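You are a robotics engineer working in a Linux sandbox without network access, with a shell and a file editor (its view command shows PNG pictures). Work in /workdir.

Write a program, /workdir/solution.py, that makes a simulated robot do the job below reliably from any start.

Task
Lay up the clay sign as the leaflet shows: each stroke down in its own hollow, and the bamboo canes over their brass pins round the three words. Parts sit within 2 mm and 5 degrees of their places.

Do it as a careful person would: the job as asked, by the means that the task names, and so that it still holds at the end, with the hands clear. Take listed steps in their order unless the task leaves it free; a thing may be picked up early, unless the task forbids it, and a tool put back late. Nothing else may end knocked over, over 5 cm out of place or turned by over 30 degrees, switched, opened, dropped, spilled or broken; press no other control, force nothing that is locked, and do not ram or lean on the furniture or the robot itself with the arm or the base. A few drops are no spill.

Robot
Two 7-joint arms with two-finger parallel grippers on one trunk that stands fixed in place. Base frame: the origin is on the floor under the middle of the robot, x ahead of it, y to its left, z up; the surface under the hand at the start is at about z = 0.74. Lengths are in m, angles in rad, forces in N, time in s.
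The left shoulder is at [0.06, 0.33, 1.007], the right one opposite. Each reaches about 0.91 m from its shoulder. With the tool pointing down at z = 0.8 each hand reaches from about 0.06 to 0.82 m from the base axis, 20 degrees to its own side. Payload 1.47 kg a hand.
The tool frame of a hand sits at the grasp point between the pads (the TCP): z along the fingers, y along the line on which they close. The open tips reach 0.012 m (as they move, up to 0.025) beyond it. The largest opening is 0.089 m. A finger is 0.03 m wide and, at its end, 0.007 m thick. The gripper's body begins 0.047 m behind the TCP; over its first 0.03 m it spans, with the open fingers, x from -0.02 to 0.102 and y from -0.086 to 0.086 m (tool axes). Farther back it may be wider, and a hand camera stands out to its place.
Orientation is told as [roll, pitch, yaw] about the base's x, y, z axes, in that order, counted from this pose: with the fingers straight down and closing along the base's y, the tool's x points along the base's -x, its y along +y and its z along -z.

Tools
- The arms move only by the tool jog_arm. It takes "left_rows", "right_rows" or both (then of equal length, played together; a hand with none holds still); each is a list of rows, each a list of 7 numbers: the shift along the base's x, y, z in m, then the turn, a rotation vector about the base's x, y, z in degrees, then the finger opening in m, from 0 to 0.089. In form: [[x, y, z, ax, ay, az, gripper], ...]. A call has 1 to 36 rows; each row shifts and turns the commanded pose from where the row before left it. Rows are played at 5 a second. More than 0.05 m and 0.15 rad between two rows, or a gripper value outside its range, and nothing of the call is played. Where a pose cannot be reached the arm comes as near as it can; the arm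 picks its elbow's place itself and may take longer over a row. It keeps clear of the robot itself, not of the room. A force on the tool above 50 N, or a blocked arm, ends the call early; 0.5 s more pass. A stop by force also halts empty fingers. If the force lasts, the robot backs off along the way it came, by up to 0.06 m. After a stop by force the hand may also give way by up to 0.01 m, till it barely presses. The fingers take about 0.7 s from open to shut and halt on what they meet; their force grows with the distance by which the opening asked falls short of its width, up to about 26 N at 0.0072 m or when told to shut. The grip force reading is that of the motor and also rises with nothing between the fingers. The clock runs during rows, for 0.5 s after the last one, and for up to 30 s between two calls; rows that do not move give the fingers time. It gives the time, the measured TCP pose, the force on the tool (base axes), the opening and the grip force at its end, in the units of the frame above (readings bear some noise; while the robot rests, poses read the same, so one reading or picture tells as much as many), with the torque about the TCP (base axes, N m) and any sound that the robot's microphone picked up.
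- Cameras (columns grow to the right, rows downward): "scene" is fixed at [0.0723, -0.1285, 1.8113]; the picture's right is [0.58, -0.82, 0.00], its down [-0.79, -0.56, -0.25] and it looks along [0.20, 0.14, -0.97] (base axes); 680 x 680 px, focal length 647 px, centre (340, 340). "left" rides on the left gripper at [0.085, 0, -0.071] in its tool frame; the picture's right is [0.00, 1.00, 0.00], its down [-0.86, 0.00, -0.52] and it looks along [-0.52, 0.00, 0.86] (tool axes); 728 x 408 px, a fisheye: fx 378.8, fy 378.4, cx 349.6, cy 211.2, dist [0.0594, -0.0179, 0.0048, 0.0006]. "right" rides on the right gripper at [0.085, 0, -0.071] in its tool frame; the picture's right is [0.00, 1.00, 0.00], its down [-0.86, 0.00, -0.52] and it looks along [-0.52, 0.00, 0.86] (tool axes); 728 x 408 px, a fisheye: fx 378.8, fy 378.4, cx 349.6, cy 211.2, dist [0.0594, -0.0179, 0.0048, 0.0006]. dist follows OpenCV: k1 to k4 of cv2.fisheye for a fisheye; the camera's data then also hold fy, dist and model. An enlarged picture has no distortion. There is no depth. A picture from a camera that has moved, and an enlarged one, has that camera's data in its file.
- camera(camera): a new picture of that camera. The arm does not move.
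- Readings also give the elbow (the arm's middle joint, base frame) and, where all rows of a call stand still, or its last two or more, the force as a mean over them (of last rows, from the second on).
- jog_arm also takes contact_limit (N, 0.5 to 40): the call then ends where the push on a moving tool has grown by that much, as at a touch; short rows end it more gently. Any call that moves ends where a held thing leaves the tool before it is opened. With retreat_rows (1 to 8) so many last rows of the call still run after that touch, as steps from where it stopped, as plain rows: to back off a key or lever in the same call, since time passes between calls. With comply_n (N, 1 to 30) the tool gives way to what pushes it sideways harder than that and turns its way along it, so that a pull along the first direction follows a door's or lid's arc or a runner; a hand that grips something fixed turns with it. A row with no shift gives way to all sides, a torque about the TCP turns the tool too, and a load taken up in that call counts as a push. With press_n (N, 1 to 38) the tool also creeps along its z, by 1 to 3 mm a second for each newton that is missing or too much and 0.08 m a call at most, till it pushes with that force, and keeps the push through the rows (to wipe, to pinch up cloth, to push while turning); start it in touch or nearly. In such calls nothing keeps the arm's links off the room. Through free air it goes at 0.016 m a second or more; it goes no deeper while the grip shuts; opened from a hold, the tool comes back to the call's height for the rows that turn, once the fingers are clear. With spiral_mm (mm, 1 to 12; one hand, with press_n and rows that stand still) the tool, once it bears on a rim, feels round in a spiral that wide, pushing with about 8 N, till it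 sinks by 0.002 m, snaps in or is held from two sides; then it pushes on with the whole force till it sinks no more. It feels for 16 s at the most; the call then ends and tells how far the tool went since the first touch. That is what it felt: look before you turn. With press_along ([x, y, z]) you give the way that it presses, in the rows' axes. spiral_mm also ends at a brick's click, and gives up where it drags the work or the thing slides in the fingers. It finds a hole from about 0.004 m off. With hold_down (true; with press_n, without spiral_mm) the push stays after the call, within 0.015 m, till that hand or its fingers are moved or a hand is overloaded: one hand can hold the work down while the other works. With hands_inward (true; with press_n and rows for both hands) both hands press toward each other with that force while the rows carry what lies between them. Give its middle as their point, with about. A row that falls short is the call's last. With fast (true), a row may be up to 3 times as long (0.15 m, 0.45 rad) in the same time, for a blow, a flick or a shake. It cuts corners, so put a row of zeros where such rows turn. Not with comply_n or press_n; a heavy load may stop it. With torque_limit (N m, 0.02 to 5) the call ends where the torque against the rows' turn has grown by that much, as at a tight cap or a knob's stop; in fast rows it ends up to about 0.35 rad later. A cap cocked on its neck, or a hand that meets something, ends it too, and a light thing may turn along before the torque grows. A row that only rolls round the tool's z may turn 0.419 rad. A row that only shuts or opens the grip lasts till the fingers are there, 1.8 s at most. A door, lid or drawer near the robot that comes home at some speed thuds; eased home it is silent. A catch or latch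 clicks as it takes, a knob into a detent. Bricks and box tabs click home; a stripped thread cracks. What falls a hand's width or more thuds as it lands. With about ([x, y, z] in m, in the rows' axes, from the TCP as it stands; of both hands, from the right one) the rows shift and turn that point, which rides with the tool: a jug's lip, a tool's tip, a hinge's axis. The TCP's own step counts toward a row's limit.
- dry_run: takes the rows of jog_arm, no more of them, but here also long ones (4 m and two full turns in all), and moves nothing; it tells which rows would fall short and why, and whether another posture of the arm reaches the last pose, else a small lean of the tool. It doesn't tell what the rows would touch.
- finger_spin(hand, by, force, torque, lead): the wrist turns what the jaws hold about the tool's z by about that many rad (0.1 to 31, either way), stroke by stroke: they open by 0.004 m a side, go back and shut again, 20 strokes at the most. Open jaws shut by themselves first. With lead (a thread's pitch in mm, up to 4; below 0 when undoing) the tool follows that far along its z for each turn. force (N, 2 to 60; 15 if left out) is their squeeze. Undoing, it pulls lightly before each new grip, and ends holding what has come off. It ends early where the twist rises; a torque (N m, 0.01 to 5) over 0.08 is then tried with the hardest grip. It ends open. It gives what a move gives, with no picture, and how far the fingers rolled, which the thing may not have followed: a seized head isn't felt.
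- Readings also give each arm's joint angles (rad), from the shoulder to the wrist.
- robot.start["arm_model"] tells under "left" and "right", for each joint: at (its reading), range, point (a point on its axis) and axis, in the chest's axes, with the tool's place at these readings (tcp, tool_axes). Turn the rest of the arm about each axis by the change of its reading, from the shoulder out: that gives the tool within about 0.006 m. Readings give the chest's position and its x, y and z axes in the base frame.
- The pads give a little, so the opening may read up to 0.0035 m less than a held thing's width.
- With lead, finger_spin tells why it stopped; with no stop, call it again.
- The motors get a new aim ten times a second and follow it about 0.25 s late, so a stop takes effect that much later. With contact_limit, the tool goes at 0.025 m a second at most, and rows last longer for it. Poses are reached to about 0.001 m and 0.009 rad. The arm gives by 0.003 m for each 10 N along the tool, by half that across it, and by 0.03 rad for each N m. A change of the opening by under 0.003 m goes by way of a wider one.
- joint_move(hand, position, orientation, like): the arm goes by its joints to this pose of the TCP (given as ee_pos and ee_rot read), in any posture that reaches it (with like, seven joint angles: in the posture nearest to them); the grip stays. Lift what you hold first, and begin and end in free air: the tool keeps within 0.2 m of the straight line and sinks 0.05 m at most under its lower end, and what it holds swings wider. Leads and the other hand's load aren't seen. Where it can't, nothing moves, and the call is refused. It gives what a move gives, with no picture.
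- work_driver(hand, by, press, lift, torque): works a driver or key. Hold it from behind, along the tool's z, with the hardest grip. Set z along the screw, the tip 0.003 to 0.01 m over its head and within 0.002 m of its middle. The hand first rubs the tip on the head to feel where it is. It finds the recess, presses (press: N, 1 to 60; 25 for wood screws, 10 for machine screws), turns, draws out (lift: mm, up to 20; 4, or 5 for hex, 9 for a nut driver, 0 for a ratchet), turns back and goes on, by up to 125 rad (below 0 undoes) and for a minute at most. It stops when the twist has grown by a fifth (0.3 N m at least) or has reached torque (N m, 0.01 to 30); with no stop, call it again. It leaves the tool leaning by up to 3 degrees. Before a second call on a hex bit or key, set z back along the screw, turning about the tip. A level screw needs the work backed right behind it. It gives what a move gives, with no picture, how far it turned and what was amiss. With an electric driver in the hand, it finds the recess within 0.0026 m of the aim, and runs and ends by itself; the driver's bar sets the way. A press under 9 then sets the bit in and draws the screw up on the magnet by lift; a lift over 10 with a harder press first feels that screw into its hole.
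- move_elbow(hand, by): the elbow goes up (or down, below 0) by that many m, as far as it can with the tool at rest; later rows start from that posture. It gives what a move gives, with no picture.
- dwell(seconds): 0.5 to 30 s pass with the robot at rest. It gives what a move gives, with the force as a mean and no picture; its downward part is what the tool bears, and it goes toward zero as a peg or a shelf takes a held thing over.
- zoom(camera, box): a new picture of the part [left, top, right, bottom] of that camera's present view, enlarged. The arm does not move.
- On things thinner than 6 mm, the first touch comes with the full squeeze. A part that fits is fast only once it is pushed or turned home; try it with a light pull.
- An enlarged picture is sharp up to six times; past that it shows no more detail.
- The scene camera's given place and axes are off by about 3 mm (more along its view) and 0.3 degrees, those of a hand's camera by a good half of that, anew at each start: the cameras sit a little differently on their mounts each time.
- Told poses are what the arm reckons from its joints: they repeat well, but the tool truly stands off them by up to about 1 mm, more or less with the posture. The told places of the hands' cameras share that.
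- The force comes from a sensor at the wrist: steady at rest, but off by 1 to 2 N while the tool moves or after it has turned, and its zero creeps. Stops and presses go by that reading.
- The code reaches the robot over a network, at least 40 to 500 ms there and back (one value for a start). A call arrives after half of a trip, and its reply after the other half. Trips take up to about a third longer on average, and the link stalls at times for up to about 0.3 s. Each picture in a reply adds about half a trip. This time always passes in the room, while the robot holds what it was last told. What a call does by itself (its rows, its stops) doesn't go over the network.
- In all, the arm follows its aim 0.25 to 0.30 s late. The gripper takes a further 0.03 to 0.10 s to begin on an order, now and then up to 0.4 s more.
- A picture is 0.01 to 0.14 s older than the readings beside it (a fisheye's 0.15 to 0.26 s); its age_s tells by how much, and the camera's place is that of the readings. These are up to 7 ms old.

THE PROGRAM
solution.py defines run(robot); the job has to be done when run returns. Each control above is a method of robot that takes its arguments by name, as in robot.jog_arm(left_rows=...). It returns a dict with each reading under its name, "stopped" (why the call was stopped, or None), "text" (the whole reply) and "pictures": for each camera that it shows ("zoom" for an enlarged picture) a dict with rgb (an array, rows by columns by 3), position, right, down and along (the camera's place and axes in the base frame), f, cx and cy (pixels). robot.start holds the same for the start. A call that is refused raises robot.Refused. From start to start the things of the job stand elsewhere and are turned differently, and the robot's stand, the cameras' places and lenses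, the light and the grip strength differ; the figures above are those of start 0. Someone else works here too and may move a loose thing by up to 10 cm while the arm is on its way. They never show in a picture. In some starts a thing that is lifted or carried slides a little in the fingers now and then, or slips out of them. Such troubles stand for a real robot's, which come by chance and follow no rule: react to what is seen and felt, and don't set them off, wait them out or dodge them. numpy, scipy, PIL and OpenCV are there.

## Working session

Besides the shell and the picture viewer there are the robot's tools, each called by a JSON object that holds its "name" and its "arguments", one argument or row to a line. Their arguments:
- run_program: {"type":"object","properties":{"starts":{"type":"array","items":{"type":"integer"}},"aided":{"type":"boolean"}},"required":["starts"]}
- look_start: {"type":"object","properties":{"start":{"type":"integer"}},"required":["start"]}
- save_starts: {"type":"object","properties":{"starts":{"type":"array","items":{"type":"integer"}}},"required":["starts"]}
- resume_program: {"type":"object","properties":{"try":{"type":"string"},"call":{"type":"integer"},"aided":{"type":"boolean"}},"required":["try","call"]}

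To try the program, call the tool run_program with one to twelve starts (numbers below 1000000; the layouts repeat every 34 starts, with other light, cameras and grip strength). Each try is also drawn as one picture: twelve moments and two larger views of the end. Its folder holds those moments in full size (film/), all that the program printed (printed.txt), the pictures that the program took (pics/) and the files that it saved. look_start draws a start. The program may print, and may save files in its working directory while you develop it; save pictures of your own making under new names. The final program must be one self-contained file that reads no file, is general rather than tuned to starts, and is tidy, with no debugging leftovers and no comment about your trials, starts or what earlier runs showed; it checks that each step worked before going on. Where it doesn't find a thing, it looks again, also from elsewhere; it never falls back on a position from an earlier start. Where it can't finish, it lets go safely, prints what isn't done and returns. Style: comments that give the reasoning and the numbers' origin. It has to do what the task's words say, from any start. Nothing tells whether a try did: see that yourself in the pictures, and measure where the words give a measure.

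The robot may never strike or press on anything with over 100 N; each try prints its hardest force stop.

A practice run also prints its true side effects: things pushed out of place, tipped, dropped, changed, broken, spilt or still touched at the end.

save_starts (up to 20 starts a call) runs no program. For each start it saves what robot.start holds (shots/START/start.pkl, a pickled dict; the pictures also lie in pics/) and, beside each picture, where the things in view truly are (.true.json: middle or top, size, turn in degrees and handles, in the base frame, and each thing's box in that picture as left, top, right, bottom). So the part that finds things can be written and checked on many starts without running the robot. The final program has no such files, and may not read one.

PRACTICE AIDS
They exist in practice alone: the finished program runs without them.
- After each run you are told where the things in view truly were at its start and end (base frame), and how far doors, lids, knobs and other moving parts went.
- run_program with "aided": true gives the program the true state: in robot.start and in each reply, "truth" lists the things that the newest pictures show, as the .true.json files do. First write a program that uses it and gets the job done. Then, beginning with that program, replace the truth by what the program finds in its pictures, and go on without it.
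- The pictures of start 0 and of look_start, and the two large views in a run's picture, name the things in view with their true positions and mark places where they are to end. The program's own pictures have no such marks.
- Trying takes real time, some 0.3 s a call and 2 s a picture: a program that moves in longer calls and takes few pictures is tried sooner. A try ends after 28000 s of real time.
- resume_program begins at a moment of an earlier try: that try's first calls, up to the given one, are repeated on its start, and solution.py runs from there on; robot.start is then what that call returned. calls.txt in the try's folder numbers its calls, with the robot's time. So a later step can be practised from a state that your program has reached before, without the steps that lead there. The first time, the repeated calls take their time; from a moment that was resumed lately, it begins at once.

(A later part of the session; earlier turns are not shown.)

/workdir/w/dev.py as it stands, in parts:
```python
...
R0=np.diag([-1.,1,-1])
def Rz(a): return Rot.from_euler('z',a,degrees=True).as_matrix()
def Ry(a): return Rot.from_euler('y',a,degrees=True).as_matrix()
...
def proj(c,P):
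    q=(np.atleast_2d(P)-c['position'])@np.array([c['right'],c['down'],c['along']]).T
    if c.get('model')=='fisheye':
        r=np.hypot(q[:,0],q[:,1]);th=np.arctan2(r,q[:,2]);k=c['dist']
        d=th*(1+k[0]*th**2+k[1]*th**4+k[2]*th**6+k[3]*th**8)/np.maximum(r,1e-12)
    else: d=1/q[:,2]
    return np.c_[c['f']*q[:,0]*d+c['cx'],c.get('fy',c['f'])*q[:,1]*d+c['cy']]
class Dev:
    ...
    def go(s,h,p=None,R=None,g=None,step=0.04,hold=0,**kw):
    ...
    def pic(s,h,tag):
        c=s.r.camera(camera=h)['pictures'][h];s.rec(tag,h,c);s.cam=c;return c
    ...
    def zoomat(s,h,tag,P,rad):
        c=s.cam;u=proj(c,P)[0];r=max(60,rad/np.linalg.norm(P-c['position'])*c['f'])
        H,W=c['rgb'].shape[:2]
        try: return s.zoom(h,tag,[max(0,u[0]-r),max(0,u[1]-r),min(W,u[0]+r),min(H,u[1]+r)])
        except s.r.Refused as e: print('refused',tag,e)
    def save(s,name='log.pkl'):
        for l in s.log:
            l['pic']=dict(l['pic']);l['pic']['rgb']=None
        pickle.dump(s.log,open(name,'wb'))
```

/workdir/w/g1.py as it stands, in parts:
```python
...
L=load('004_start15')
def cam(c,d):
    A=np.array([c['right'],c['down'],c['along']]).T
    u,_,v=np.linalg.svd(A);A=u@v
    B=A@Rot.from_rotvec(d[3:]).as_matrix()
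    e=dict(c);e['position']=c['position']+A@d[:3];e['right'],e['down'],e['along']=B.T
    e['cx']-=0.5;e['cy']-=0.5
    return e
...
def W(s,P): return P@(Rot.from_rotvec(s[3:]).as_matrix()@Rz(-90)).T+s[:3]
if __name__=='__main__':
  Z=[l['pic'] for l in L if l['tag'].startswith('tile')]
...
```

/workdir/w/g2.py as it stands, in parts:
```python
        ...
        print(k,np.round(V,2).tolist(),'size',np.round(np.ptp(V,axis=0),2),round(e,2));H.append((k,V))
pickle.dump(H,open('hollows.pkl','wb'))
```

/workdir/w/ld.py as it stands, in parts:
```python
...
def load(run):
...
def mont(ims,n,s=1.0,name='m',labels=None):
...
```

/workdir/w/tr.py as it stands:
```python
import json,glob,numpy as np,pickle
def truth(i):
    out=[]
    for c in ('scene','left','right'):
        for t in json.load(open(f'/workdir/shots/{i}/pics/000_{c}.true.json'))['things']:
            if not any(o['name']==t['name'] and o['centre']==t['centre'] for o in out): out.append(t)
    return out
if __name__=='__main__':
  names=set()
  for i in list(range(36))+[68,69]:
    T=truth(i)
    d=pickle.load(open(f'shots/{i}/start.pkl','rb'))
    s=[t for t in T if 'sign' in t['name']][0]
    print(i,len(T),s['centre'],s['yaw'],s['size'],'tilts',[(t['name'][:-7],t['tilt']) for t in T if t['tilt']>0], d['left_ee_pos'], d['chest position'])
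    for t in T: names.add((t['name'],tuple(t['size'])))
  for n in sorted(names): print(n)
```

{"name": "run_program", "arguments": {
  "starts": [15]
}}

```text
start 15: the program ran to its end; ended at 109 s after 94 calls; force stops 0; side effects: none; picture: runs/005_start15/film.png
truly, at the start (base frame, m): three-square sign middle [0.475, 0.11, 0.756], turned -90.0 degrees; long straight green stroke middle [0.405, 0.42, 0.753], turned 170.0 degrees; angled green stroke middle [0.347, 0.364, 0.753], turned 105.0 degrees; short straight green stroke middle [0.473, 0.404, 0.753], turned 88.0 degrees; hooked blue stroke middle [0.391, -0.228, 0.754], turned -19.0 degrees; angled blue stroke middle [0.279, 0.487, 0.753], turned -141.0 degrees; short blue stroke middle [0.242, -0.105, 0.754], turned -79.0 degrees; curved blue stroke middle [0.614, 0.391, 0.747], turned 52.0 degrees; drop red stroke middle [0.273, -0.18, 0.754], turned -143.0 degrees; short red stroke middle [0.249, 0.355, 0.753], turned -143.0 degrees; long curved red stroke middle [0.459, -0.231, 0.754], turned 178.0 degrees; curved red stroke middle [0.423, -0.131, 0.754], turned 57.0 degrees; short bamboo cane middle [0.36, 0.255, 0.753], turned -90.0 degrees; short bamboo cane middle [0.36, 0.11, 0.753], turned -90.0 degrees; short bamboo cane middle [0.36, -0.035, 0.754], turned -90.0 degrees; short bamboo cane middle [0.264, -0.287, 0.754], turned -139.0 degrees
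truly, at the end (base frame, m): three-square sign middle [0.475, 0.11, 0.756], turned -90.0 degrees; long straight green stroke middle [0.405, 0.42, 0.753], turned 170.0 degrees; angled green stroke middle [0.347, 0.364, 0.753], turned 105.0 degrees; short straight green stroke middle [0.473, 0.404, 0.753], turned 88.0 degrees; hooked blue stroke middle [0.391, -0.228, 0.754], turned -19.0 degrees; angled blue stroke middle [0.279, 0.487, 0.753], turned -141.0 degrees; short blue stroke middle [0.242, -0.105, 0.754], turned -79.0 degrees; curved blue stroke middle [0.614, 0.391, 0.747], turned 52.0 degrees; drop red stroke middle [0.273, -0.18, 0.754], turned -143.0 degrees; short red stroke middle [0.249, 0.355, 0.753], turned -143.0 degrees; long curved red stroke middle [0.459, -0.231, 0.754], turned 178.0 degrees; curved red stroke middle [0.423, -0.131, 0.754], turned 57.0 degrees; short bamboo cane middle [0.36, 0.255, 0.753], turned -90.0 degrees; short bamboo cane middle [0.36, 0.11, 0.753], turned -90.0 degrees; short bamboo cane middle [0.36, -0.035, 0.754], turned -90.0 degrees; short bamboo cane middle [0.264, -0.287, 0.754], turned -139.0 degrees
0.1] [-1.98  0.31  3.03] | [-0.4  1.1  0.2] [-0.99  0.16  2.03] 2.3
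y.2 bob      [-0.1  0.6  0.3] [-1.98  0.31  1.28] | [-0.2  0.3  0.2] [-1.98  0.31 -0.72] 2.2
y.2 bob      [-0.1  0.2  0.2] [-1.98  0.31  1.03] | [-0.1  0.2  0.3] [-1.98  0.31  1.03] 2.2
y.2 bob      [-0.3  0.2  0.6] [-1.98  0.31  2.77] | [-0.5  0.4 -0.5] [-1.98  0.31  2.77] 2.3
y.2 bob      [-0.6  0.3 -0.2] [-1.97  0.32 -3.48] | [-0.6  0.4 -0.1] [-1.97  0.32 -3.48] 2.3
y.2 bob      [-0.5  0.3 -0.1] [-1.97  0.32 -1.74] | [-0.5  0.2 -0. ] [-1.97  0.32 -1.74] 2.4
big          [-1.4  0.3 -1. ] [-2.56  4.3   1.13] | [-0.9  0.1 -0.5] [-3.76  2.42  0.13] 2.8
big          [-0.9  0.4 -0. ] [-2.3  -1.65 -3.73] | [-0.5  0.2 -0.1] [-1.97  0.32  0.26] 2.9
big          [-0.8  0.5 -0. ] [-2.96  0.48  0.26] | [-0.8  0.5 -0. ] [-1.97  0.32  0.26] 2.8
big          [-0.8  0.7 -0.5] [0.   0.   0.26] | [-1.1  0.7 -0.6] [-1.97  0.32  0.26] 2.9
contact      [-0.7  1.  -0.2] [-1.97  0.32  0.26] | [-0.6  0.9 -0. ] [-1.97  0.32  0.26] 2.6
contact      [-0.5  0.7  0.2] [-1.97  0.32  0.26] | [-0.6  0.5  0.2] [-1.97  0.32  0.26] 2.7
contact      [-0.7  0.  -0.1] [-1.97  0.32  0.26] | [-0.6  0.   0.2] [-1.97  0.32  0.26] 2.6
time: 108.2
left_ee_pos: [0.5017, 0.15, 0.8162]
left_ee_rot: [0.0, 0.002, 1.409]
left_ft_force: [0.0, 0.2, 0.0]
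left_mean force: [-0.12, 0.19, 0.08]
left_moment: [-0.03, 0.0, 0.0]
left_gripper_width: 0.0194
left_grip_force: 0.0
left_joint angles: [1.33, 0.436, -0.972, 2.178, 0.525, 0.777, -1.721]
left_elbow: [0.138, 0.194, 1.2601]
right_ee_pos: [0.3496, -0.3503, 1.0499]
right_ee_rot: [0.0, -0.002, 0.0]
right_ft_force: [0.3, 0.0, -0.1]
right_mean force: [0.25, 0.01, -0.07]
right_moment: [0.01, 0.05, 0.0]
right_gripper_width: 0.0889
right_grip_force: 0.0
right_joint angles: [0.56, -0.744, -0.44, 2.363, -0.295, 1.477, -2.885]
right_elbow: [-0.0671, -0.436, 1.2551]
chest position: [0.0001, -0.0001, 1.007]
chest axes: [[1.0, 0.0, 0.0], [0.0, 1.0, 0.0], [0.0, 0.0, 1.0]]
left hand would fall short: row 1 (row 1: the arm is stretched; short by 0.142 m and 0.0 rad; no clear posture reaches the last pose from here)
left hand would fall short: row 2 (row 2: joint 7 at its end (1 is at the shoulder); short by 0.0 m and 0.681 rad; another posture of the arm reaches the last pose)
left hand would fall short: row 1 (row 1: the arm would meet the other arm; short by 0.095 m and 0.0 rad; no clear posture reaches the last pose from here; it does with the tool turned by [-0.419, -0.297, 0.0] rad about the base axes)
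```

View /workdir/w/m.png

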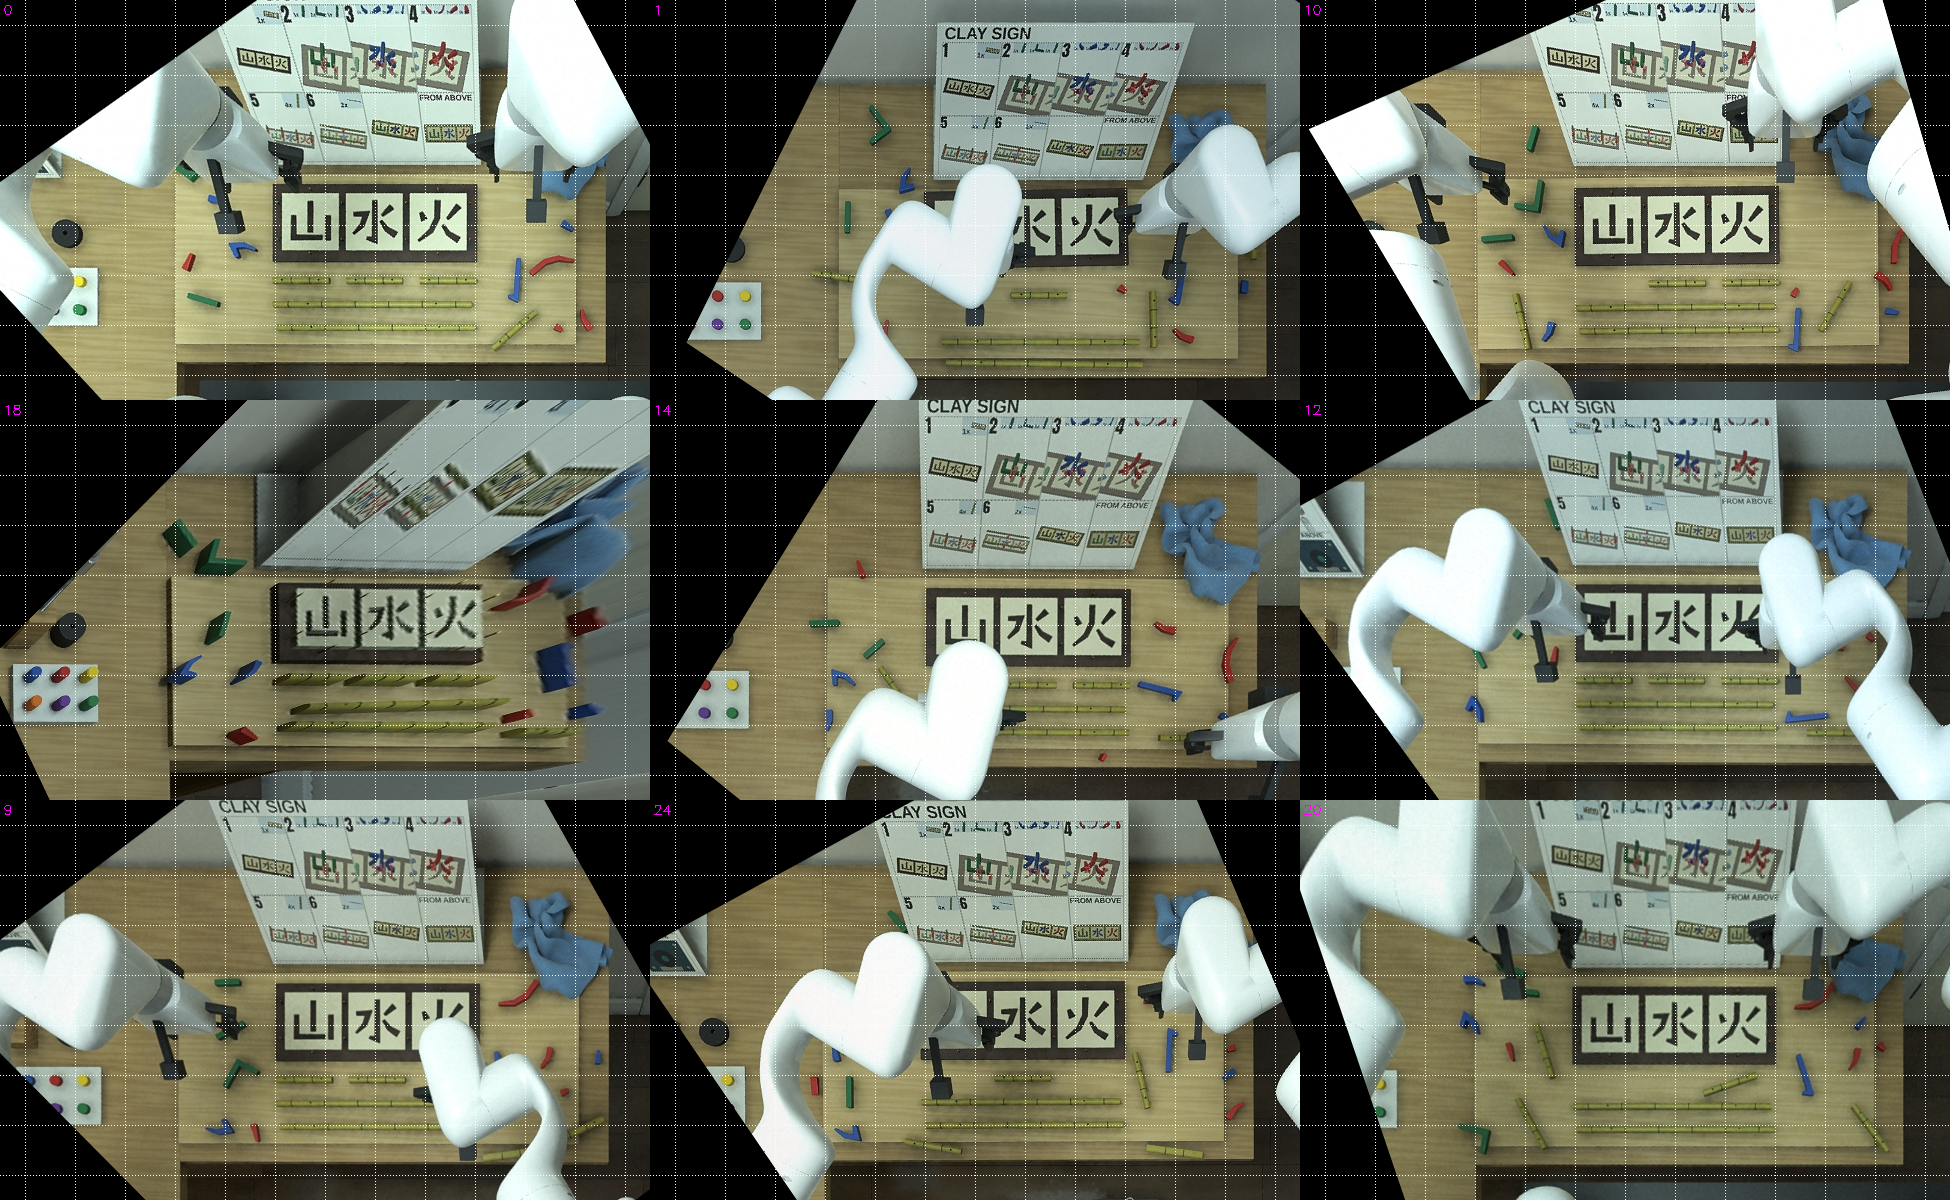

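```bash
cd /workdir && head -36 runs/005_start15/printed.txt
```

```text
big          [-0.1  0.6 -0.4] [0.34 1.97 3.74] | [-0.4  0.4 -0.2] [-1.97  0.34 -0.26] 3.8
x.25         [-0.65  0.4  -0.2 ] [-1.97  0.34 -0.26] | [-0.65  0.4  -0.2 ] [-1.97  0.34 -0.26] 2.1
x.25         [-0.9  0.4 -0.2] [-1.97  0.34 -0.26] | [-0.9  0.4 -0.2] [-1.97  0.34 -0.26] 2.1
x.25         [-0.45  1.   -0.2 ] [-1.97  0.34  1.74] | [-0.35  1.   -0.2 ] [-1.97  0.34 -0.26] 2.0
x.25         [-0.6  1.  -0.2] [-2.31 -1.63 -0.26] | [-0.6  1.  -0.2] [-1.97  0.34 -0.26] 2.0
x.25         [-0.85  1.   -0.2 ] [-1.97  0.34 -0.26] | [-0.85  1.   -0.2 ] [-1.97  0.34 -0.26] 2.1
x.25         [-1.1  1.  -0.2] [-1.97  0.34 -0.26] | [-1.1  0.9 -0.2] [-1.97  0.34 -0.26] 2.1
yaw.1        [-1.1  1.  -0.2] [-1.97  0.34 -2.01] | [-1.1  1.  -0.2] [-1.97  0.34 -2.01] 2.0
yaw.1        [-1.1  1.  -0.2] [-1.97  0.34 -3.75] | [-1.1  1.  -0.2] [-1.97  0.34 -3.75] 2.1
yaw.1        [-1.1  1.  -0.2] [-1.97  0.34 -5.5 ] | [-1.1  1.  -0.2] [-1.97  0.34 -5.5 ] 2.0
yaw.1        [-1.1  1.  -0.2] [-1.97  0.34 -7.24] | [-1.1  1.  -0.2] [-1.97  0.34 -7.24] 2.1
yaw.1        [-1.1  1.  -0.2] [-1.97  0.33  0.01] | [-1.1  1.  -0.2] [-1.97  0.33  0.01] 2.1
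yaw.1        [-1.1  1.  -0.2] [-1.97  0.32 -1.74] | [-1.1  1.  -0.2] [-1.97  0.32 -1.74] 2.1
z1           [-1.   0.8 -0.3] [-1.97  0.32 -1.74] | [-0.9  0.8 -0.3] [-1.97  0.32 -1.74] 2.0
z1           [-0.8  1.  -0.2] [-1.97  0.32 -0.74] | [-0.9  1.  -0.2] [-1.97  0.32 -1.74] 2.1
z1           [-0.7  1.  -0.3] [-2.3  -1.65  0.27] | [-0.7  0.9 -0.3] [-2.3  -1.65 -2.73] 2.1
z1           [-0.9  0.9 -0.2] [-2.3  -1.65 -0.73] | [-1.   0.9 -0.3] [-1.97  0.33 -2.74] 2.1
z2           [-0.8  1.1 -0.5] [-2.3  -1.65  0.27] | [-0.7  1.  -0.4] [-2.3  -1.65  0.27] 2.0
z2           [-0.6  0.9 -0.5] [-2.3  -1.65 -1.73] | [-0.6  0.9 -0.4] [-2.3  -1.65 -0.73] 2.0
z2           [-0.8  0.8 -0.4] [-1.97  0.32 -1.74] | [-0.7  0.9 -0.2] [-2.14 -0.66 -1.73] 2.0
z4           [-0.7  0.8 -0.2] [-3.28 -1.49  0.27] | [-0.6  0.8 -0.3] [-1.31 -1.81  0.27] 2.1
z4           [-0.6  0.8 -0.2] [-2.3  -1.65 -1.73] | [-0.5  0.7 -0.3] [-1.97  0.32 -1.74] 2.1
z4           [-0.8  0.8 -0. ] [-2.3  -1.65 -1.73] | [-0.8  0.9 -0. ] [-1.97  0.32 -1.74] 2.0
z.5x8        [-0.8  0.9 -0.3] [-1.97  0.32 -1.74] | [-0.8  0.8 -0.2] [-2.3  -1.65 -1.73] 3.4
z.5x8        [-1.2  0.7 -0.6] [-1.97  0.32 -1.74] | [-1.2  0.7 -0.4] [-2.3  -1.65 -1.73] 3.7
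z.5x8        [-1.   0.4  0.5] [-1.97  0.32 -1.74] | [-0.9  0.3  0.5] [-2.3  -1.65 -1.73] 3.4
x.2 bob      [-0.9  0.7  0.1] [-2.3  -1.65  0.27] | [-1.   0.5  0.2] [-2.3  -1.65 -1.73] 2.2
x.2 bob      [-0.7  0.4  0.1] [-2.3  -1.65 -0.73] | [-0.5  0.6  0.2] [-2.3  -1.65 -1.73] 2.3
x.2 bob      [-0.7  0.7  0.2] [-0.99  0.16  0.26] | [-0.7  0.6  0.3] [-2.3  -1.65 -2.73] 2.3
x.2 bob      [-0.7  0.5  0.1] [-2.3  -1.65  0.27] | [-0.8  0.4 -0. ] [-2.14 -0.66 -2.73] 2.2
y.2 bob      [-0.7  0.4 -0.2] [-1.97  0.32 -2.48] | [-0.7  0.4 -0.1] [-2.3  -1.65 -3.48] 2.3
y.2 bob      [-0.7  0.7 -0.1] [-1.97  0.32 -4.23] | [-0.5  0.7 -0. ] [-2.3  -1.65 -5.22] 2.2
y.2 bob      [-0.4  1.1  0.1] [-1.98  0.31  3.03] | [-0.4  1.1  0.2] [-0.99  0.16  2.03] 2.3
y.2 bob      [-0.1  0.6  0.3] [-1.98  0.31  1.28] | [-0.2  0.3  0.2] [-1.98  0.31 -0.72] 2.2
y.2 bob      [-0.1  0.2  0.2] [-1.98  0.31  1.03] | [-0.1  0.2  0.3] [-1.98  0.31  1.03] 2.2
y.2 bob      [-0.3  0.2  0.6] [-1.98  0.31  2.77] | [-0.5  0.4 -0.5] [-1.98  0.31  2.77] 2.3
```

```bash
cd /workdir/w && cat > g4.py <<'E'
from ld import *
from dev import *
from tr import truth
np.set_printoptions(suppress=True,linewidth=200,precision=2)
S={}
ims=[]
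for i in list(range(36))+[68,69]:
    d=pickle.load(open(f'../shots/{i}/start.pkl','rb'));T=truth(i);s=np.array(T[0]['centre'])
    for h in('left','right'):
        c=d['pictures'][h];im=cv2.blur(c['rgb'].astype('f'),(3,3))
        def col(P):
            u=np.round(proj(c,np.array(P))).astype(int);ok=(u[:,0]>0)&(u[:,0]<727)&(u[:,1]>0)&(u[:,1]<265)
            return im[u[ok,1],u[ok,0]]
        t=col([s+[a,b+k*.126,.003] for a in(-.048,.048) for b in(-.04,-.02,.02,.04) for k in(-1,0,1)])
        if len(t)<4: continue
        w=np.median(t,0);S.setdefault('white',[]).append(w[None])
        def add(n,P):
            v=col(P)
            if len(v): S.setdefault(n,[]).append(v/w)
        add('board',[s+[-.093,b,-.01] for b in np.linspace(-.15,.15,5)])
        add('table',[s+[.2,b,-.016] for b in (.44,.48,.52)])
        add('base',[s+[a,b,0] for a in(-.068,.068) for b in(-.06,0,.06)])
        for t in T[1:]:
            n=t['name']
            if 'cane' in n: add('cane',[t['centre']])
            elif n.startswith(('short','long straight','drop')): add(n.split()[-2],[t['centre']])
        if i<8 and h=='left' or i in(9,11,13,20) and h=='right':
            f=np.log((im+3)/w);a=f[...,0]-f[...,1];b=f[...,2]-f[...,1]
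            ims.append(np.clip((-b-1.3*a)*300,0,255).astype('u1')[:280])
for n,v in S.items():
    v=np.vstack(v);q=[2,10,50,90,98]
    print(n,len(v),'lnR/G',np.percentile(np.log(v[:,0]/v[:,1]),q),'lnB/G',np.percentile(np.log(v[:,2]/v[:,1]),q),'G',np.percentile(v[:,1],q))
mont(ims,3,0.8)
E
python3 g4.py
```

```text
white 75 lnR/G [-0.12 -0.09 -0.06 -0.    0.02] lnB/G [-0.21 -0.18 -0.14 -0.09 -0.04] G [193.44 208.33 237.5  254.37 254.81]
board 356 lnR/G [0.03 0.06 0.09 0.1  0.11] lnB/G [-0.28 -0.23 -0.18 -0.15 -0.14] G [0.62 0.67 0.76 0.85 0.92]
base 419 lnR/G [0.04 0.08 0.12 0.17 0.2 ] lnB/G [-0.16 -0.1  -0.01  0.04  0.06] G [0.21 0.23 0.27 0.34 0.4 ]
green 85 lnR/G [-0.87 -0.82 -0.72 -0.61 -0.46] lnB/G [-0.45 -0.34 -0.24 -0.19 -0.16] G [0.25 0.35 0.5  0.6  0.62]
blue 53 lnR/G [-0.6  -0.58 -0.47 -0.32 -0.21] lnB/G [0.5  0.55 0.68 0.76 0.79] G [0.16 0.22 0.34 0.48 0.54]
red 71 lnR/G [0.68 0.82 1.   1.13 1.26] lnB/G [-0.33 -0.2   0.02  0.08  0.1 ] G [0.13 0.17 0.29 0.35 0.47]
cane 208 lnR/G [-0.03 -0.    0.04  0.06  0.08] lnB/G [-0.78 -0.7  -0.61 -0.44 -0.37] G [0.39 0.6  0.71 0.8  0.89]
table 27 lnR/G [0.06 0.1  0.14 0.15 0.15] lnB/G [-0.33 -0.3  -0.25 -0.23 -0.22] G [0.59 0.6  0.67 0.72 0.75]
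```

View /workdir/w/m.png

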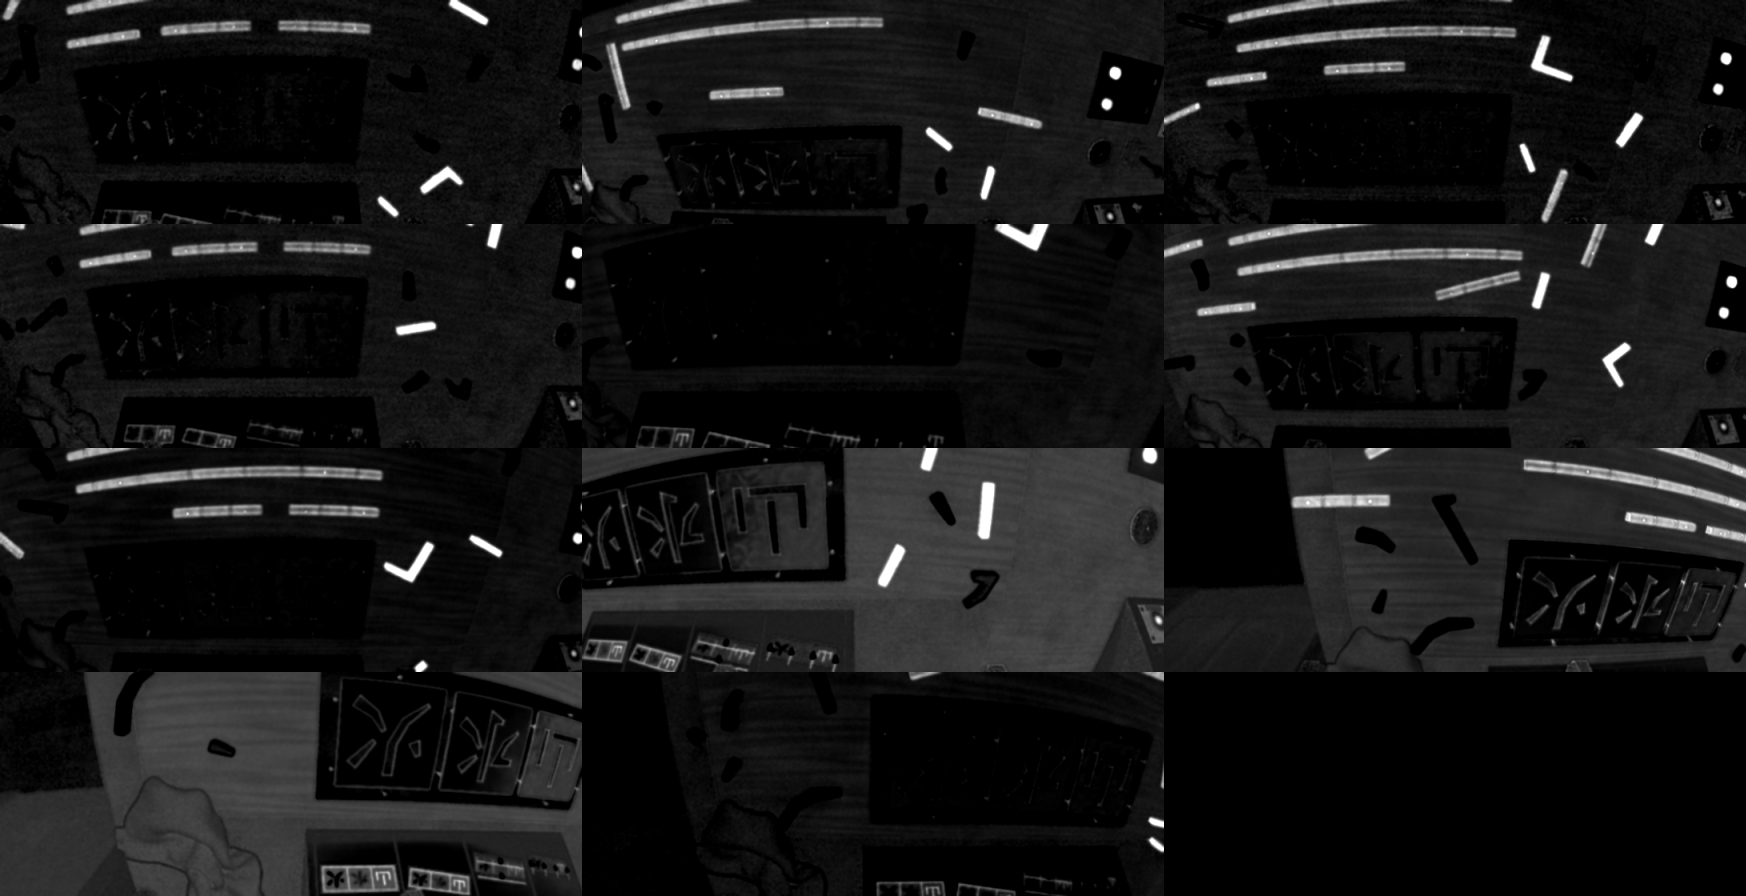

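```bash
mkdir -p /workdir/w/src && cd /workdir/w && cat > src/a_geom.py <<'E'
from functools import cached_property

import cv2
import numpy as np
from scipy.ndimage import gaussian_filter1d
from scipy.spatial import ConvexHull
from scipy.spatial.transform import Rotation

MM = 0.001
DEG = np.pi / 180
X, Y, Z = np.eye(3)


# ---------------------------------------------------------------------------
# Poses (4 x 4 matrices) and convex solids
# ---------------------------------------------------------------------------

def pose(position=(0, 0, 0), axes=np.eye(3)):
    result = np.eye(4)
    result[:3, :3], result[:3, 3] = axes, position
    return result


def turn(vector, about=(0, 0, 0)):
    """The motion that turns by a rotation vector about a point."""
    axes = Rotation.from_rotvec(vector).as_matrix()
    return pose(about - axes @ about, axes)


def inverse(frame):
    return pose(-frame[:3, :3].T @ frame[:3, 3], frame[:3, :3].T)


def carry(frame, points):
    """Points given in a frame, told in that frame's parent."""
    return np.asarray(points) @ frame[:3, :3].T + frame[:3, 3]


def turn_between(first, second):
    """The rotation vector, in the parent's axes, from one frame to another."""
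    return Rotation.from_matrix(second[:3, :3] @ first[:3, :3].T).as_rotvec()


def length(vectors):
    return np.linalg.norm(vectors, axis=-1)


def unit(vectors):
    return vectors / np.maximum(length(vectors), 1e-12)[..., None]


def angle(first, second):
    return np.arccos(np.clip(unit(first) @ unit(second), -1, 1))


def wrap(radians):
    return (radians + np.pi) % (2 * np.pi) - np.pi


def at_height(points, z):
    return np.c_[points, np.full(len(points), z)]


def corners(low, high):
    return np.array([(x, y, z) for x in (low[0], high[0]) for y in (low[1], high[1])
                     for z in (low[2], high[2])], float)


def edge_normals(polygon):
    """Outward normals of an anticlockwise polygon; edge i starts at corner i."""
    return unit(np.roll(polygon, -1, 0) - polygon)[:, ::-1] * (1, -1)


def inset(polygon, by):
    after = edge_normals(polygon)
    before = np.roll(after, 1, 0)
    return polygon - by * (before + after) / (1 + (before * after).sum(1))[:, None]


def along_outline(polygon, spacing, margin=0.0):
    """Points on a polygon's edges, `margin` clear of its corners, and their normals."""
    points, normals = [], []
    for start, end, normal in zip(polygon, np.roll(polygon, -1, 0), edge_normals(polygon)):
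        span = length(end - start)
        steps = np.linspace(margin, span - margin, int(span / spacing) + 2)
        points += [start + step * unit(end - start) for step in steps]
        normals += [normal] * len(steps)
    return np.array(points), np.array(normals)


class Convex:
    """A convex solid that can tell its outline and what it hides from an eye."""

    def __init__(self, points):
        hull = ConvexHull(points)
        self.points = points[hull.vertices]
        self.planes = hull.equations
        face, corner = np.nonzero(hull.neighbors > np.arange(len(hull.neighbors))[:, None])
        self.sides = np.c_[face, hull.neighbors[face, corner]]
        self.edges = points[np.c_[hull.simplices[face, corner - 1],
                                  hull.simplices[face, corner - 2]]]

    def outline(self, eye, spacing):
        """Points on the outline, and the outward normals of the sight planes through them."""
        facing = self.planes[:, :3] @ eye + self.planes[:, 3] > 0
        edges = self.edges[facing[self.sides[:, 0]] != facing[self.sides[:, 1]]]
        start, step = edges[:, 0], edges[:, 1] - edges[:, 0]
        normals = np.cross(unit(start - eye), step)
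        spans = length(normals)
        normals *= np.sign(((start - self.points.mean(0)) * normals).sum(1))[:, None]
        ends = np.cumsum(spans)
        marks = np.arange(spacing / 2, ends[-1], spacing)
        index = np.searchsorted(ends, marks)
        share = 1 - (ends[index] - marks) / spans[index]
        return start[index] + share[:, None] * step[index], unit(normals[index])

    def covers(self, eye, points):
        """Whether the sight lines through the points meet the solid."""
        slope = (points - eye) @ self.planes[:, :3].T
        slope[slope == 0] = 1e-15
        crossing = -(self.planes[:, :3] @ eye + self.planes[:, 3]) / slope
        enter = np.where(slope < 0, crossing, 0).max(1)
        return enter < np.where(slope > 0, crossing, np.inf).min(1)

E
cat > g5.py <<'E'
# measure model parameters by multi-view silhouette fits
from g1 import L,cam,proj,np,cv2,least_squares,mont,pickle,Rot,R0
exec(open('src/a_geom.py').read())
np.set_printoptions(suppress=True,linewidth=200,precision=2)
x=np.load('x.npy')
def lin(rgb,col):
    r,g,b=np.moveaxis(rgb.astype('f'),2,0)
    return dict(red=r-g,green=g-r,blue=b-0.68*g,cane=0.7*g-b+0.7*(g-r),black=-g)[col]
from g1 import edges
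def measure(pieces,T,c,img,w,sp=0.5*MM,thr=0.8):
    eye=carry(inverse(T),c['position']);Q=[]
    for p in pieces:
        P,N=p.outline(eye,sp);k=np.ones(len(P),bool)
        for o in pieces:
            if o is not p: k&=~o.covers(eye,P+N*0.1*MM)
        P,N=P[k],N[k];u=proj(c,carry(T,P));n=unit(proj(c,carry(T,P+N*1e-4))-u)
        if len(u)==0: continue
        q,ok=edges(img*4/thr,u,n,w);Q.append(q[ok])
    return np.vstack(Q)
def dist(pieces,T,c,Q):
    out=[]
    for p in pieces:
        u=proj(c,carry(T,p));e=ConvexHull(u).equations;out.append((Q@e[:,:2].T+e[:,2]).max(1))
    return np.min(out,0)
def fitall(make,x0,views,col,ws=(25,12,5,4),prior=None,thr=0.8):
    x=np.array(x0,float)
    for w in ws:
        obs=[]
        for i,c in enumerate(views):
            pcs,T=make(x,i);obs.append(measure([Convex(p) for p in pcs],T,c,lin(c['rgb'],col),w,thr=thr))
        f=lambda x:np.concatenate([dist(*make(x,i),c,obs[i]) for i,c in enumerate(views)]+([] if prior is None else [(x-x0)*prior]))
        s=least_squares(f,x,loss='cauchy',f_scale=w/6,diff_step=None,max_nfev=15);x=s.x
    ims=[]
    for i,c in enumerate(views):
        im=c['rgb'].copy();pcs,T=make(x,i)
        for p in pcs: cv2.polylines(im,[cv2.convexHull((proj(c,carry(T,p))*16).astype('i4'))],True,(255,255,0),1,16,4)
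        ims.append(im)
    return x,np.median(abs(s.fun)),ims
H=[v for k,v in pickle.load(open('hollows.pkl','rb'))]
H[6]=np.vstack([[-4.51,43.64],H[6][2:]])
H=[v if cv2.contourArea(v.astype('f'),True)>0 else v[::-1] for v in H]
names=['short straight green','angled green','long straight green','curved blue','angled blue','short blue','hooked blue','curved red','drop red','short red','long curved red']
first=[1,0,0,0,2,2,0,0,1,2,1]
H=[np.roll(v,-f,0) for v,f in zip(H,first)]
def stroke(V,cl,r,rt,h):
    core=inset(V,cl+r);a=np.arange(16)*np.pi/8;ring=np.c_[np.cos(a),np.sin(a)]
    K=np.vstack([at_height(ring*r,0)]+[at_height(ring*(r-rt+rt*np.cos(b)),h-rt+rt*np.sin(b)) for b in np.linspace(0,np.pi/2,4)])
    return [(at_height(core[[i,i+1,-i-2,-i-1]],-7)[:,None]+K).reshape(-1,3)*MM for i in range(len(V)//2-1)]
def P6(v): return pose(v[:3]*MM)@turn(np.r_[v[3:5],0]*DEG)@turn(Z*v[5]*DEG)
if __name__=='__main__':
  Tr=L[0]['read']['truth'];ims=[]
  for n,V in zip(names,H):
    t=[t for t in Tr if t['name']==n+' stroke'][0];V=V-(V.min(0)+V.max(0))/2
    ls=[l for l in L if l['tag']==t['name'] and 'dist' not in l['pic']]
    views=[cam(l['pic'],x[:6]*(l['hand']=='left')) for l in ls]
    if ls[0]['hand']=='left':
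        r,e,im=fitall(lambda v,i:(stroke(V,*v[6:]),P6(v)),[*np.array(t['centre'])*1000,0,0,t['yaw'],0.6,1.5,1.2,14],views,n.split()[-1])
    else:
        r,e,im=fitall(lambda v,i:(stroke(V,*v[6:10]),pose(i*v[10:]*MM)@P6(v)),[*np.array(t['centre'])*1000,0,0,t['yaw'],0.6,1.5,1.2,14,0,0,0],views,n.split()[-1],ws=(45,25,12,5,4))
    print(n,r,round(e,2));ims+=im
E
time python3 g5.py
```

```text
short straight green [472.82 403.8  754.95   0.     0.18  88.05   0.84   1.96   0.56  12.85] 0.29
angled green [346.82 363.69 751.81   0.39  -1.14 105.42   2.87   0.08  -2.    15.1 ] 0.18
long straight green [404.66 419.62 755.01   0.33   2.64 170.39   0.83   1.98   0.69  12.19] 0.1
curved blue [614.35 391.5  746.51   1.4    0.92  51.91   1.41   1.27  -0.69  14.03] 0.39
angled blue [ 278.72  486.88  754.61    0.01    0.38 -141.07    0.8     2.03   -0.03   12.1 ] 0.41
short blue [ 241.41 -105.    756.6    -0.22    0.5   -78.57    0.67    2.11    2.51   13.31   -0.76    0.18    1.19] 0.17
hooked blue [ 390.34 -228.34  759.41    1.93    5.99  -19.28    1.51   -0.      0.02   13.44    0.65    0.64   -3.53] 0.14
curved red [ 422.66 -130.89  758.43    0.73   -0.2    57.13    0.76    2.15    0.     11.13   -1.81    0.03    0.47] 0.15
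drop red [ 272.3  -180.23  756.69   -0.43    0.43 -142.65    0.64    2.16    2.79   13.26   -1.26    0.2     2.05] 0.14
short red [ 248.87  354.68  755.03   -0.03    0.89 -143.16    0.66    2.14    0.67   12.27] 0.17
long curved red [ 458.16 -230.94  758.42    0.62    1.79  178.11    1.05    1.08    1.48   13.43   -0.53    0.02   -0.97] 0.24
real	0m11.322s
user	0m13.346s
sys	0m0.748s
```

```bash
cd /workdir && cat > w/e3.py <<'E'
def run(robot):
    D=Dev(robot);T=robot.start['truth']
    S=np.array(T[0]['centre'])
    D.go('right',[0.35,-0.35,1.05])
    def view(h,P,yaw,dist,ang,tilt=0):
        R=Rz(yaw)@Ry(tilt)@R0
        cam=P+Rz(yaw)@np.array([-np.sin(np.radians(ang)),0,np.cos(np.radians(ang))])*dist
        p=cam-R@[0.085,0,-0.071];assert p[2]>0.80,p
        D.go(h,p,R,hold=4)
    def shot(h,tag,P,rad,*a):
        view(h,P,*a);D.pic(h,tag);D.zoomat(h,tag,P,rad)
    for a in [(0,0.22,0,25),(0,0.22,50,-20),(80,0.22,25,0),(160,0.22,20,0),(80,0.2,0,25)]:
        shot('left','tile1',S+[0,.126,0],0.08,*a)
    for k in(0.189,0.063): shot('left','pin',S+[-0.036,k,0.005],0.02,0,0.14,65,-45)
    D.go('left',[0.4,0.4,0.95],R0)
    t=[t for t in T if t['name']=='short red stroke'][0];P=np.array(t['centre'])
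    for a in [(60,0.15,0,25),(60,0.15,45,-20),(150,0.15,45,-20),(240,0.15,45,-20),(150,0.2,10,0)]: shot('left','side',P,0.025,*a)
    t=[t for t in T if t['name']=='long straight green stroke'][0];P=np.array(t['centre'])
    for a in [(150,0.15,45,-20),(90,0.15,0,25),(90,0.16,70,-50),(50,0.15,45,-20)]: shot('left','green',P,0.04,*a)
    D.go('left',[0.4,0.4,0.95],Rz(50)@R0)
    t=[t for t in T if 'cane' in t['name'] and abs(t['centre'][1]-0.21)<0.02][0];P=np.array(t['centre'])
    for a in [(0,0.15,0,25),(0,0.16,65,-45),(45,0.16,45,-20),(90,0.16,45,-20),(90,0.18,68,-48)]: shot('left','cane',P,0.06,*a)
    D.zoomat('left','caneend',P-[0,0.056,0],0.01)
    D.go('left',[0.45,0.3,0.92],R0,g=0.02)
    t=[t for t in T if 'cane' in t['name'] and t['tilt']==90][0];P=np.array(t['centre'])
    for a in [(0,0.15,0,25),(-90,0.16,45,-20),(-170,0.16,50,-25)]: shot('right','caneside',P,0.06,*a)
    D.zoomat('right','canehole',P-[0,0.036,0],0.01)
    D.go('right',[0.45,-0.15,0.95],Rz(-90)@R0)
    D.go('right',[0.45,-0.15,0.95],R0)
    r=robot.joint_move(hand='right',position=[0.45,-0.05,0.97],orientation=[0,-1.0,1.57]);D.last=r;print(r['right_joint angles'],r['right_ee_rot'])
    for y in (0,90):
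        D.go('left',R=Rz(y)@R0,hold=3);D.pic('right','grip');D.zoomat('right','grip',np.array([0.45,0.3,1.02]),0.16)
    D.save()
E
cat w/dev.py w/e3.py > solution.py
```

```text
(no output)
```

{"name": "run_program", "arguments": {
  "starts": [24],
  "aided": true
}}

```text
start 24: the program crashed; ended at 35 s after 23 calls; force stops 0; side effects: none; picture: runs/006_start24/film.png
truly, at the start (base frame, m): three-square sign middle [0.525, 0.21, 0.756], turned -90.0 degrees; long straight green stroke middle [0.383, 0.553, 0.753], turned 90.0 degrees; angled green stroke middle [0.554, 0.507, 0.753], turned -108.0 degrees; short straight green stroke middle [0.722, 0.458, 0.747], turned -49.0 degrees; hooked blue stroke middle [0.464, -0.086, 0.753], turned 87.0 degrees; angled blue stroke middle [0.299, 0.557, 0.753], turned -170.0 degrees; short blue stroke middle [0.418, -0.2, 0.75], turned -96.0 degrees; curved blue stroke middle [0.463, 0.578, 0.753], turned -137.0 degrees; drop red stroke middle [0.47, -0.205, 0.747], turned 0.0 degrees; short red stroke middle [0.399, 0.625, 0.745], turned 0.0 degrees; long curved red stroke middle [0.58, -0.069, 0.753], turned -125.0 degrees; curved red stroke middle [0.344, -0.211, 0.747], turned 176.0 degrees; short bamboo cane middle [0.276, 0.388, 0.751], turned -100.0 degrees; short bamboo cane middle [0.41, 0.21, 0.753], turned -90.0 degrees; short bamboo cane middle [0.404, -0.025, 0.753], turned 13.0 degrees; short bamboo cane middle [0.264, -0.09, 0.746], turned -98.0 degrees
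truly, at the end (base frame, m): three-square sign middle [0.525, 0.21, 0.756], turned -90.0 degrees; long straight green stroke middle [0.383, 0.553, 0.753], turned 90.0 degrees; angled green stroke middle [0.554, 0.507, 0.753], turned -108.0 degrees; short straight green stroke middle [0.722, 0.458, 0.747], turned -49.0 degrees; hooked blue stroke middle [0.464, -0.086, 0.753], turned 87.0 degrees; angled blue stroke middle [0.299, 0.557, 0.753], turned -170.0 degrees; short blue stroke middle [0.418, -0.2, 0.75], turned -96.0 degrees; drop red stroke middle [0.47, -0.205, 0.747], turned 0.0 degrees; short red stroke middle [0.399, 0.625, 0.745], turned 0.0 degrees; long curved red stroke middle [0.58, -0.069, 0.753], turned -125.0 degrees; curved red stroke middle [0.344, -0.211, 0.747], turned 176.0 degrees; short bamboo cane middle [0.276, 0.388, 0.751], turned -100.0 degrees; short bamboo cane middle [0.41, 0.21, 0.753], turned -90.0 degrees; short bamboo cane middle [0.404, -0.025, 0.753], turned 13.0 degrees; short bamboo cane middle [0.264, -0.09, 0.746], turned -98.0 degrees; long bamboo cane middle [0.363, 0.214, 0.753], turned -90.0 degrees
Traceback (most recent call last):
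  File "solution.py", line 59, in run
    for a in [(60,0.15,0,25),(60,0.15,45,-20),(150,0.15,45,-20),(240,0.15,45,-20),(150,0.2,10,0)]: shot('left','side',P,0.025,*a)
                                                                                                   ~~~~^^^^^^^^^^^^^^^^^^^^^^^^^^
  File "solution.py", line 53, in shot
    view(h,P,*a);D.pic(h,tag);D.zoomat(h,tag,P,rad)
    ~~~~^^^^^^^^
  File "solution.py", line 50, in view
    p=cam-R@[0.085,0,-0.071];assert p[2]>0.80,p
                                    ^^^^^^^^^
AssertionError: [0.42251513 0.6657294  0.79472959]
```

```bash
cd /workdir && sed -i 's/p\[2\]>0.80/p[2]>0.785/' w/e3.py && cat w/dev.py w/e3.py > solution.py
```

```text
(no output)
```

{"name": "run_program", "arguments": {
  "starts": [24],
  "aided": true
}}

```text
start 24: the program ran to its end; ended at 131 s after 87 calls; force stops 0; side effects: none; picture: runs/007_start24/film.png
truly, at the start (base frame, m): three-square sign middle [0.525, 0.21, 0.756], turned -90.0 degrees; long straight green stroke middle [0.383, 0.553, 0.753], turned 90.0 degrees; angled green stroke middle [0.554, 0.507, 0.753], turned -108.0 degrees; short straight green stroke middle [0.722, 0.458, 0.747], turned -49.0 degrees; hooked blue stroke middle [0.464, -0.086, 0.753], turned 87.0 degrees; angled blue stroke middle [0.299, 0.557, 0.753], turned -170.0 degrees; short blue stroke middle [0.418, -0.2, 0.75], turned -96.0 degrees; curved blue stroke middle [0.463, 0.578, 0.753], turned -137.0 degrees; drop red stroke middle [0.47, -0.205, 0.747], turned 0.0 degrees; short red stroke middle [0.399, 0.625, 0.745], turned 0.0 degrees; long curved red stroke middle [0.58, -0.069, 0.753], turned -125.0 degrees; curved red stroke middle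 [0.344, -0.211, 0.747], turned 176.0 degrees; short bamboo cane middle [0.276, 0.388, 0.751], turned -100.0 degrees; short bamboo cane middle [0.41, 0.21, 0.753], turned -90.0 degrees; short bamboo cane middle [0.404, -0.025, 0.753], turned 13.0 degrees; short bamboo cane middle [0.264, -0.09, 0.746], turned -98.0 degrees
truly, at the end (base frame, m): three-square sign middle [0.525, 0.21, 0.756], turned -90.0 degrees; long straight green stroke middle [0.383, 0.553, 0.753], turned 90.0 degrees; angled green stroke middle [0.554, 0.507, 0.753], turned -108.0 degrees; short straight green stroke middle [0.722, 0.458, 0.747], turned -49.0 degrees; hooked blue stroke middle [0.464, -0.086, 0.753], turned 87.0 degrees; angled blue stroke middle [0.299, 0.557, 0.753], turned -170.0 degrees; short blue stroke middle [0.418, -0.2, 0.75], turned -96.0 degrees; curved blue stroke middle [0.463, 0.578, 0.753], turned -137.0 degrees; drop red stroke middle [0.47, -0.205, 0.747], turned 0.0 degrees; short red stroke middle [0.399, 0.625, 0.745], turned 0.0 degrees; long curved red stroke middle [0.58, -0.069, 0.753], turned -125.0 degrees; curved red stroke middle [0.344, -0.211, 0.747], turned 176.0 degrees; short bamboo cane middle [0.276, 0.388, 0.751], turned -100.0 degrees; short bamboo cane middle [0.41, 0.21, 0.753], turned -90.0 degrees; short bamboo cane middle [0.404, -0.025, 0.753], turned 13.0 degrees; short bamboo cane middle [0.264, -0.09, 0.746], turned -98.0 degrees
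[0.349, -0.08, -0.066, 2.37, 1.269, 1.005, 1.021] [-0.002, -1.004, 1.569]
```

```bash
cd /workdir/w; python3 -c "
from ld import *
L=load('007_start24')
Z=[(i,l) for i,l in enumerate(L) if 'dist' not in l['pic'] and 'tile' not in l['tag']]
mont([l['pic']['rgb'] for i,l in Z],6,0.45,labels=[i for i,l in Z])
"
```

```text
(no output)
```

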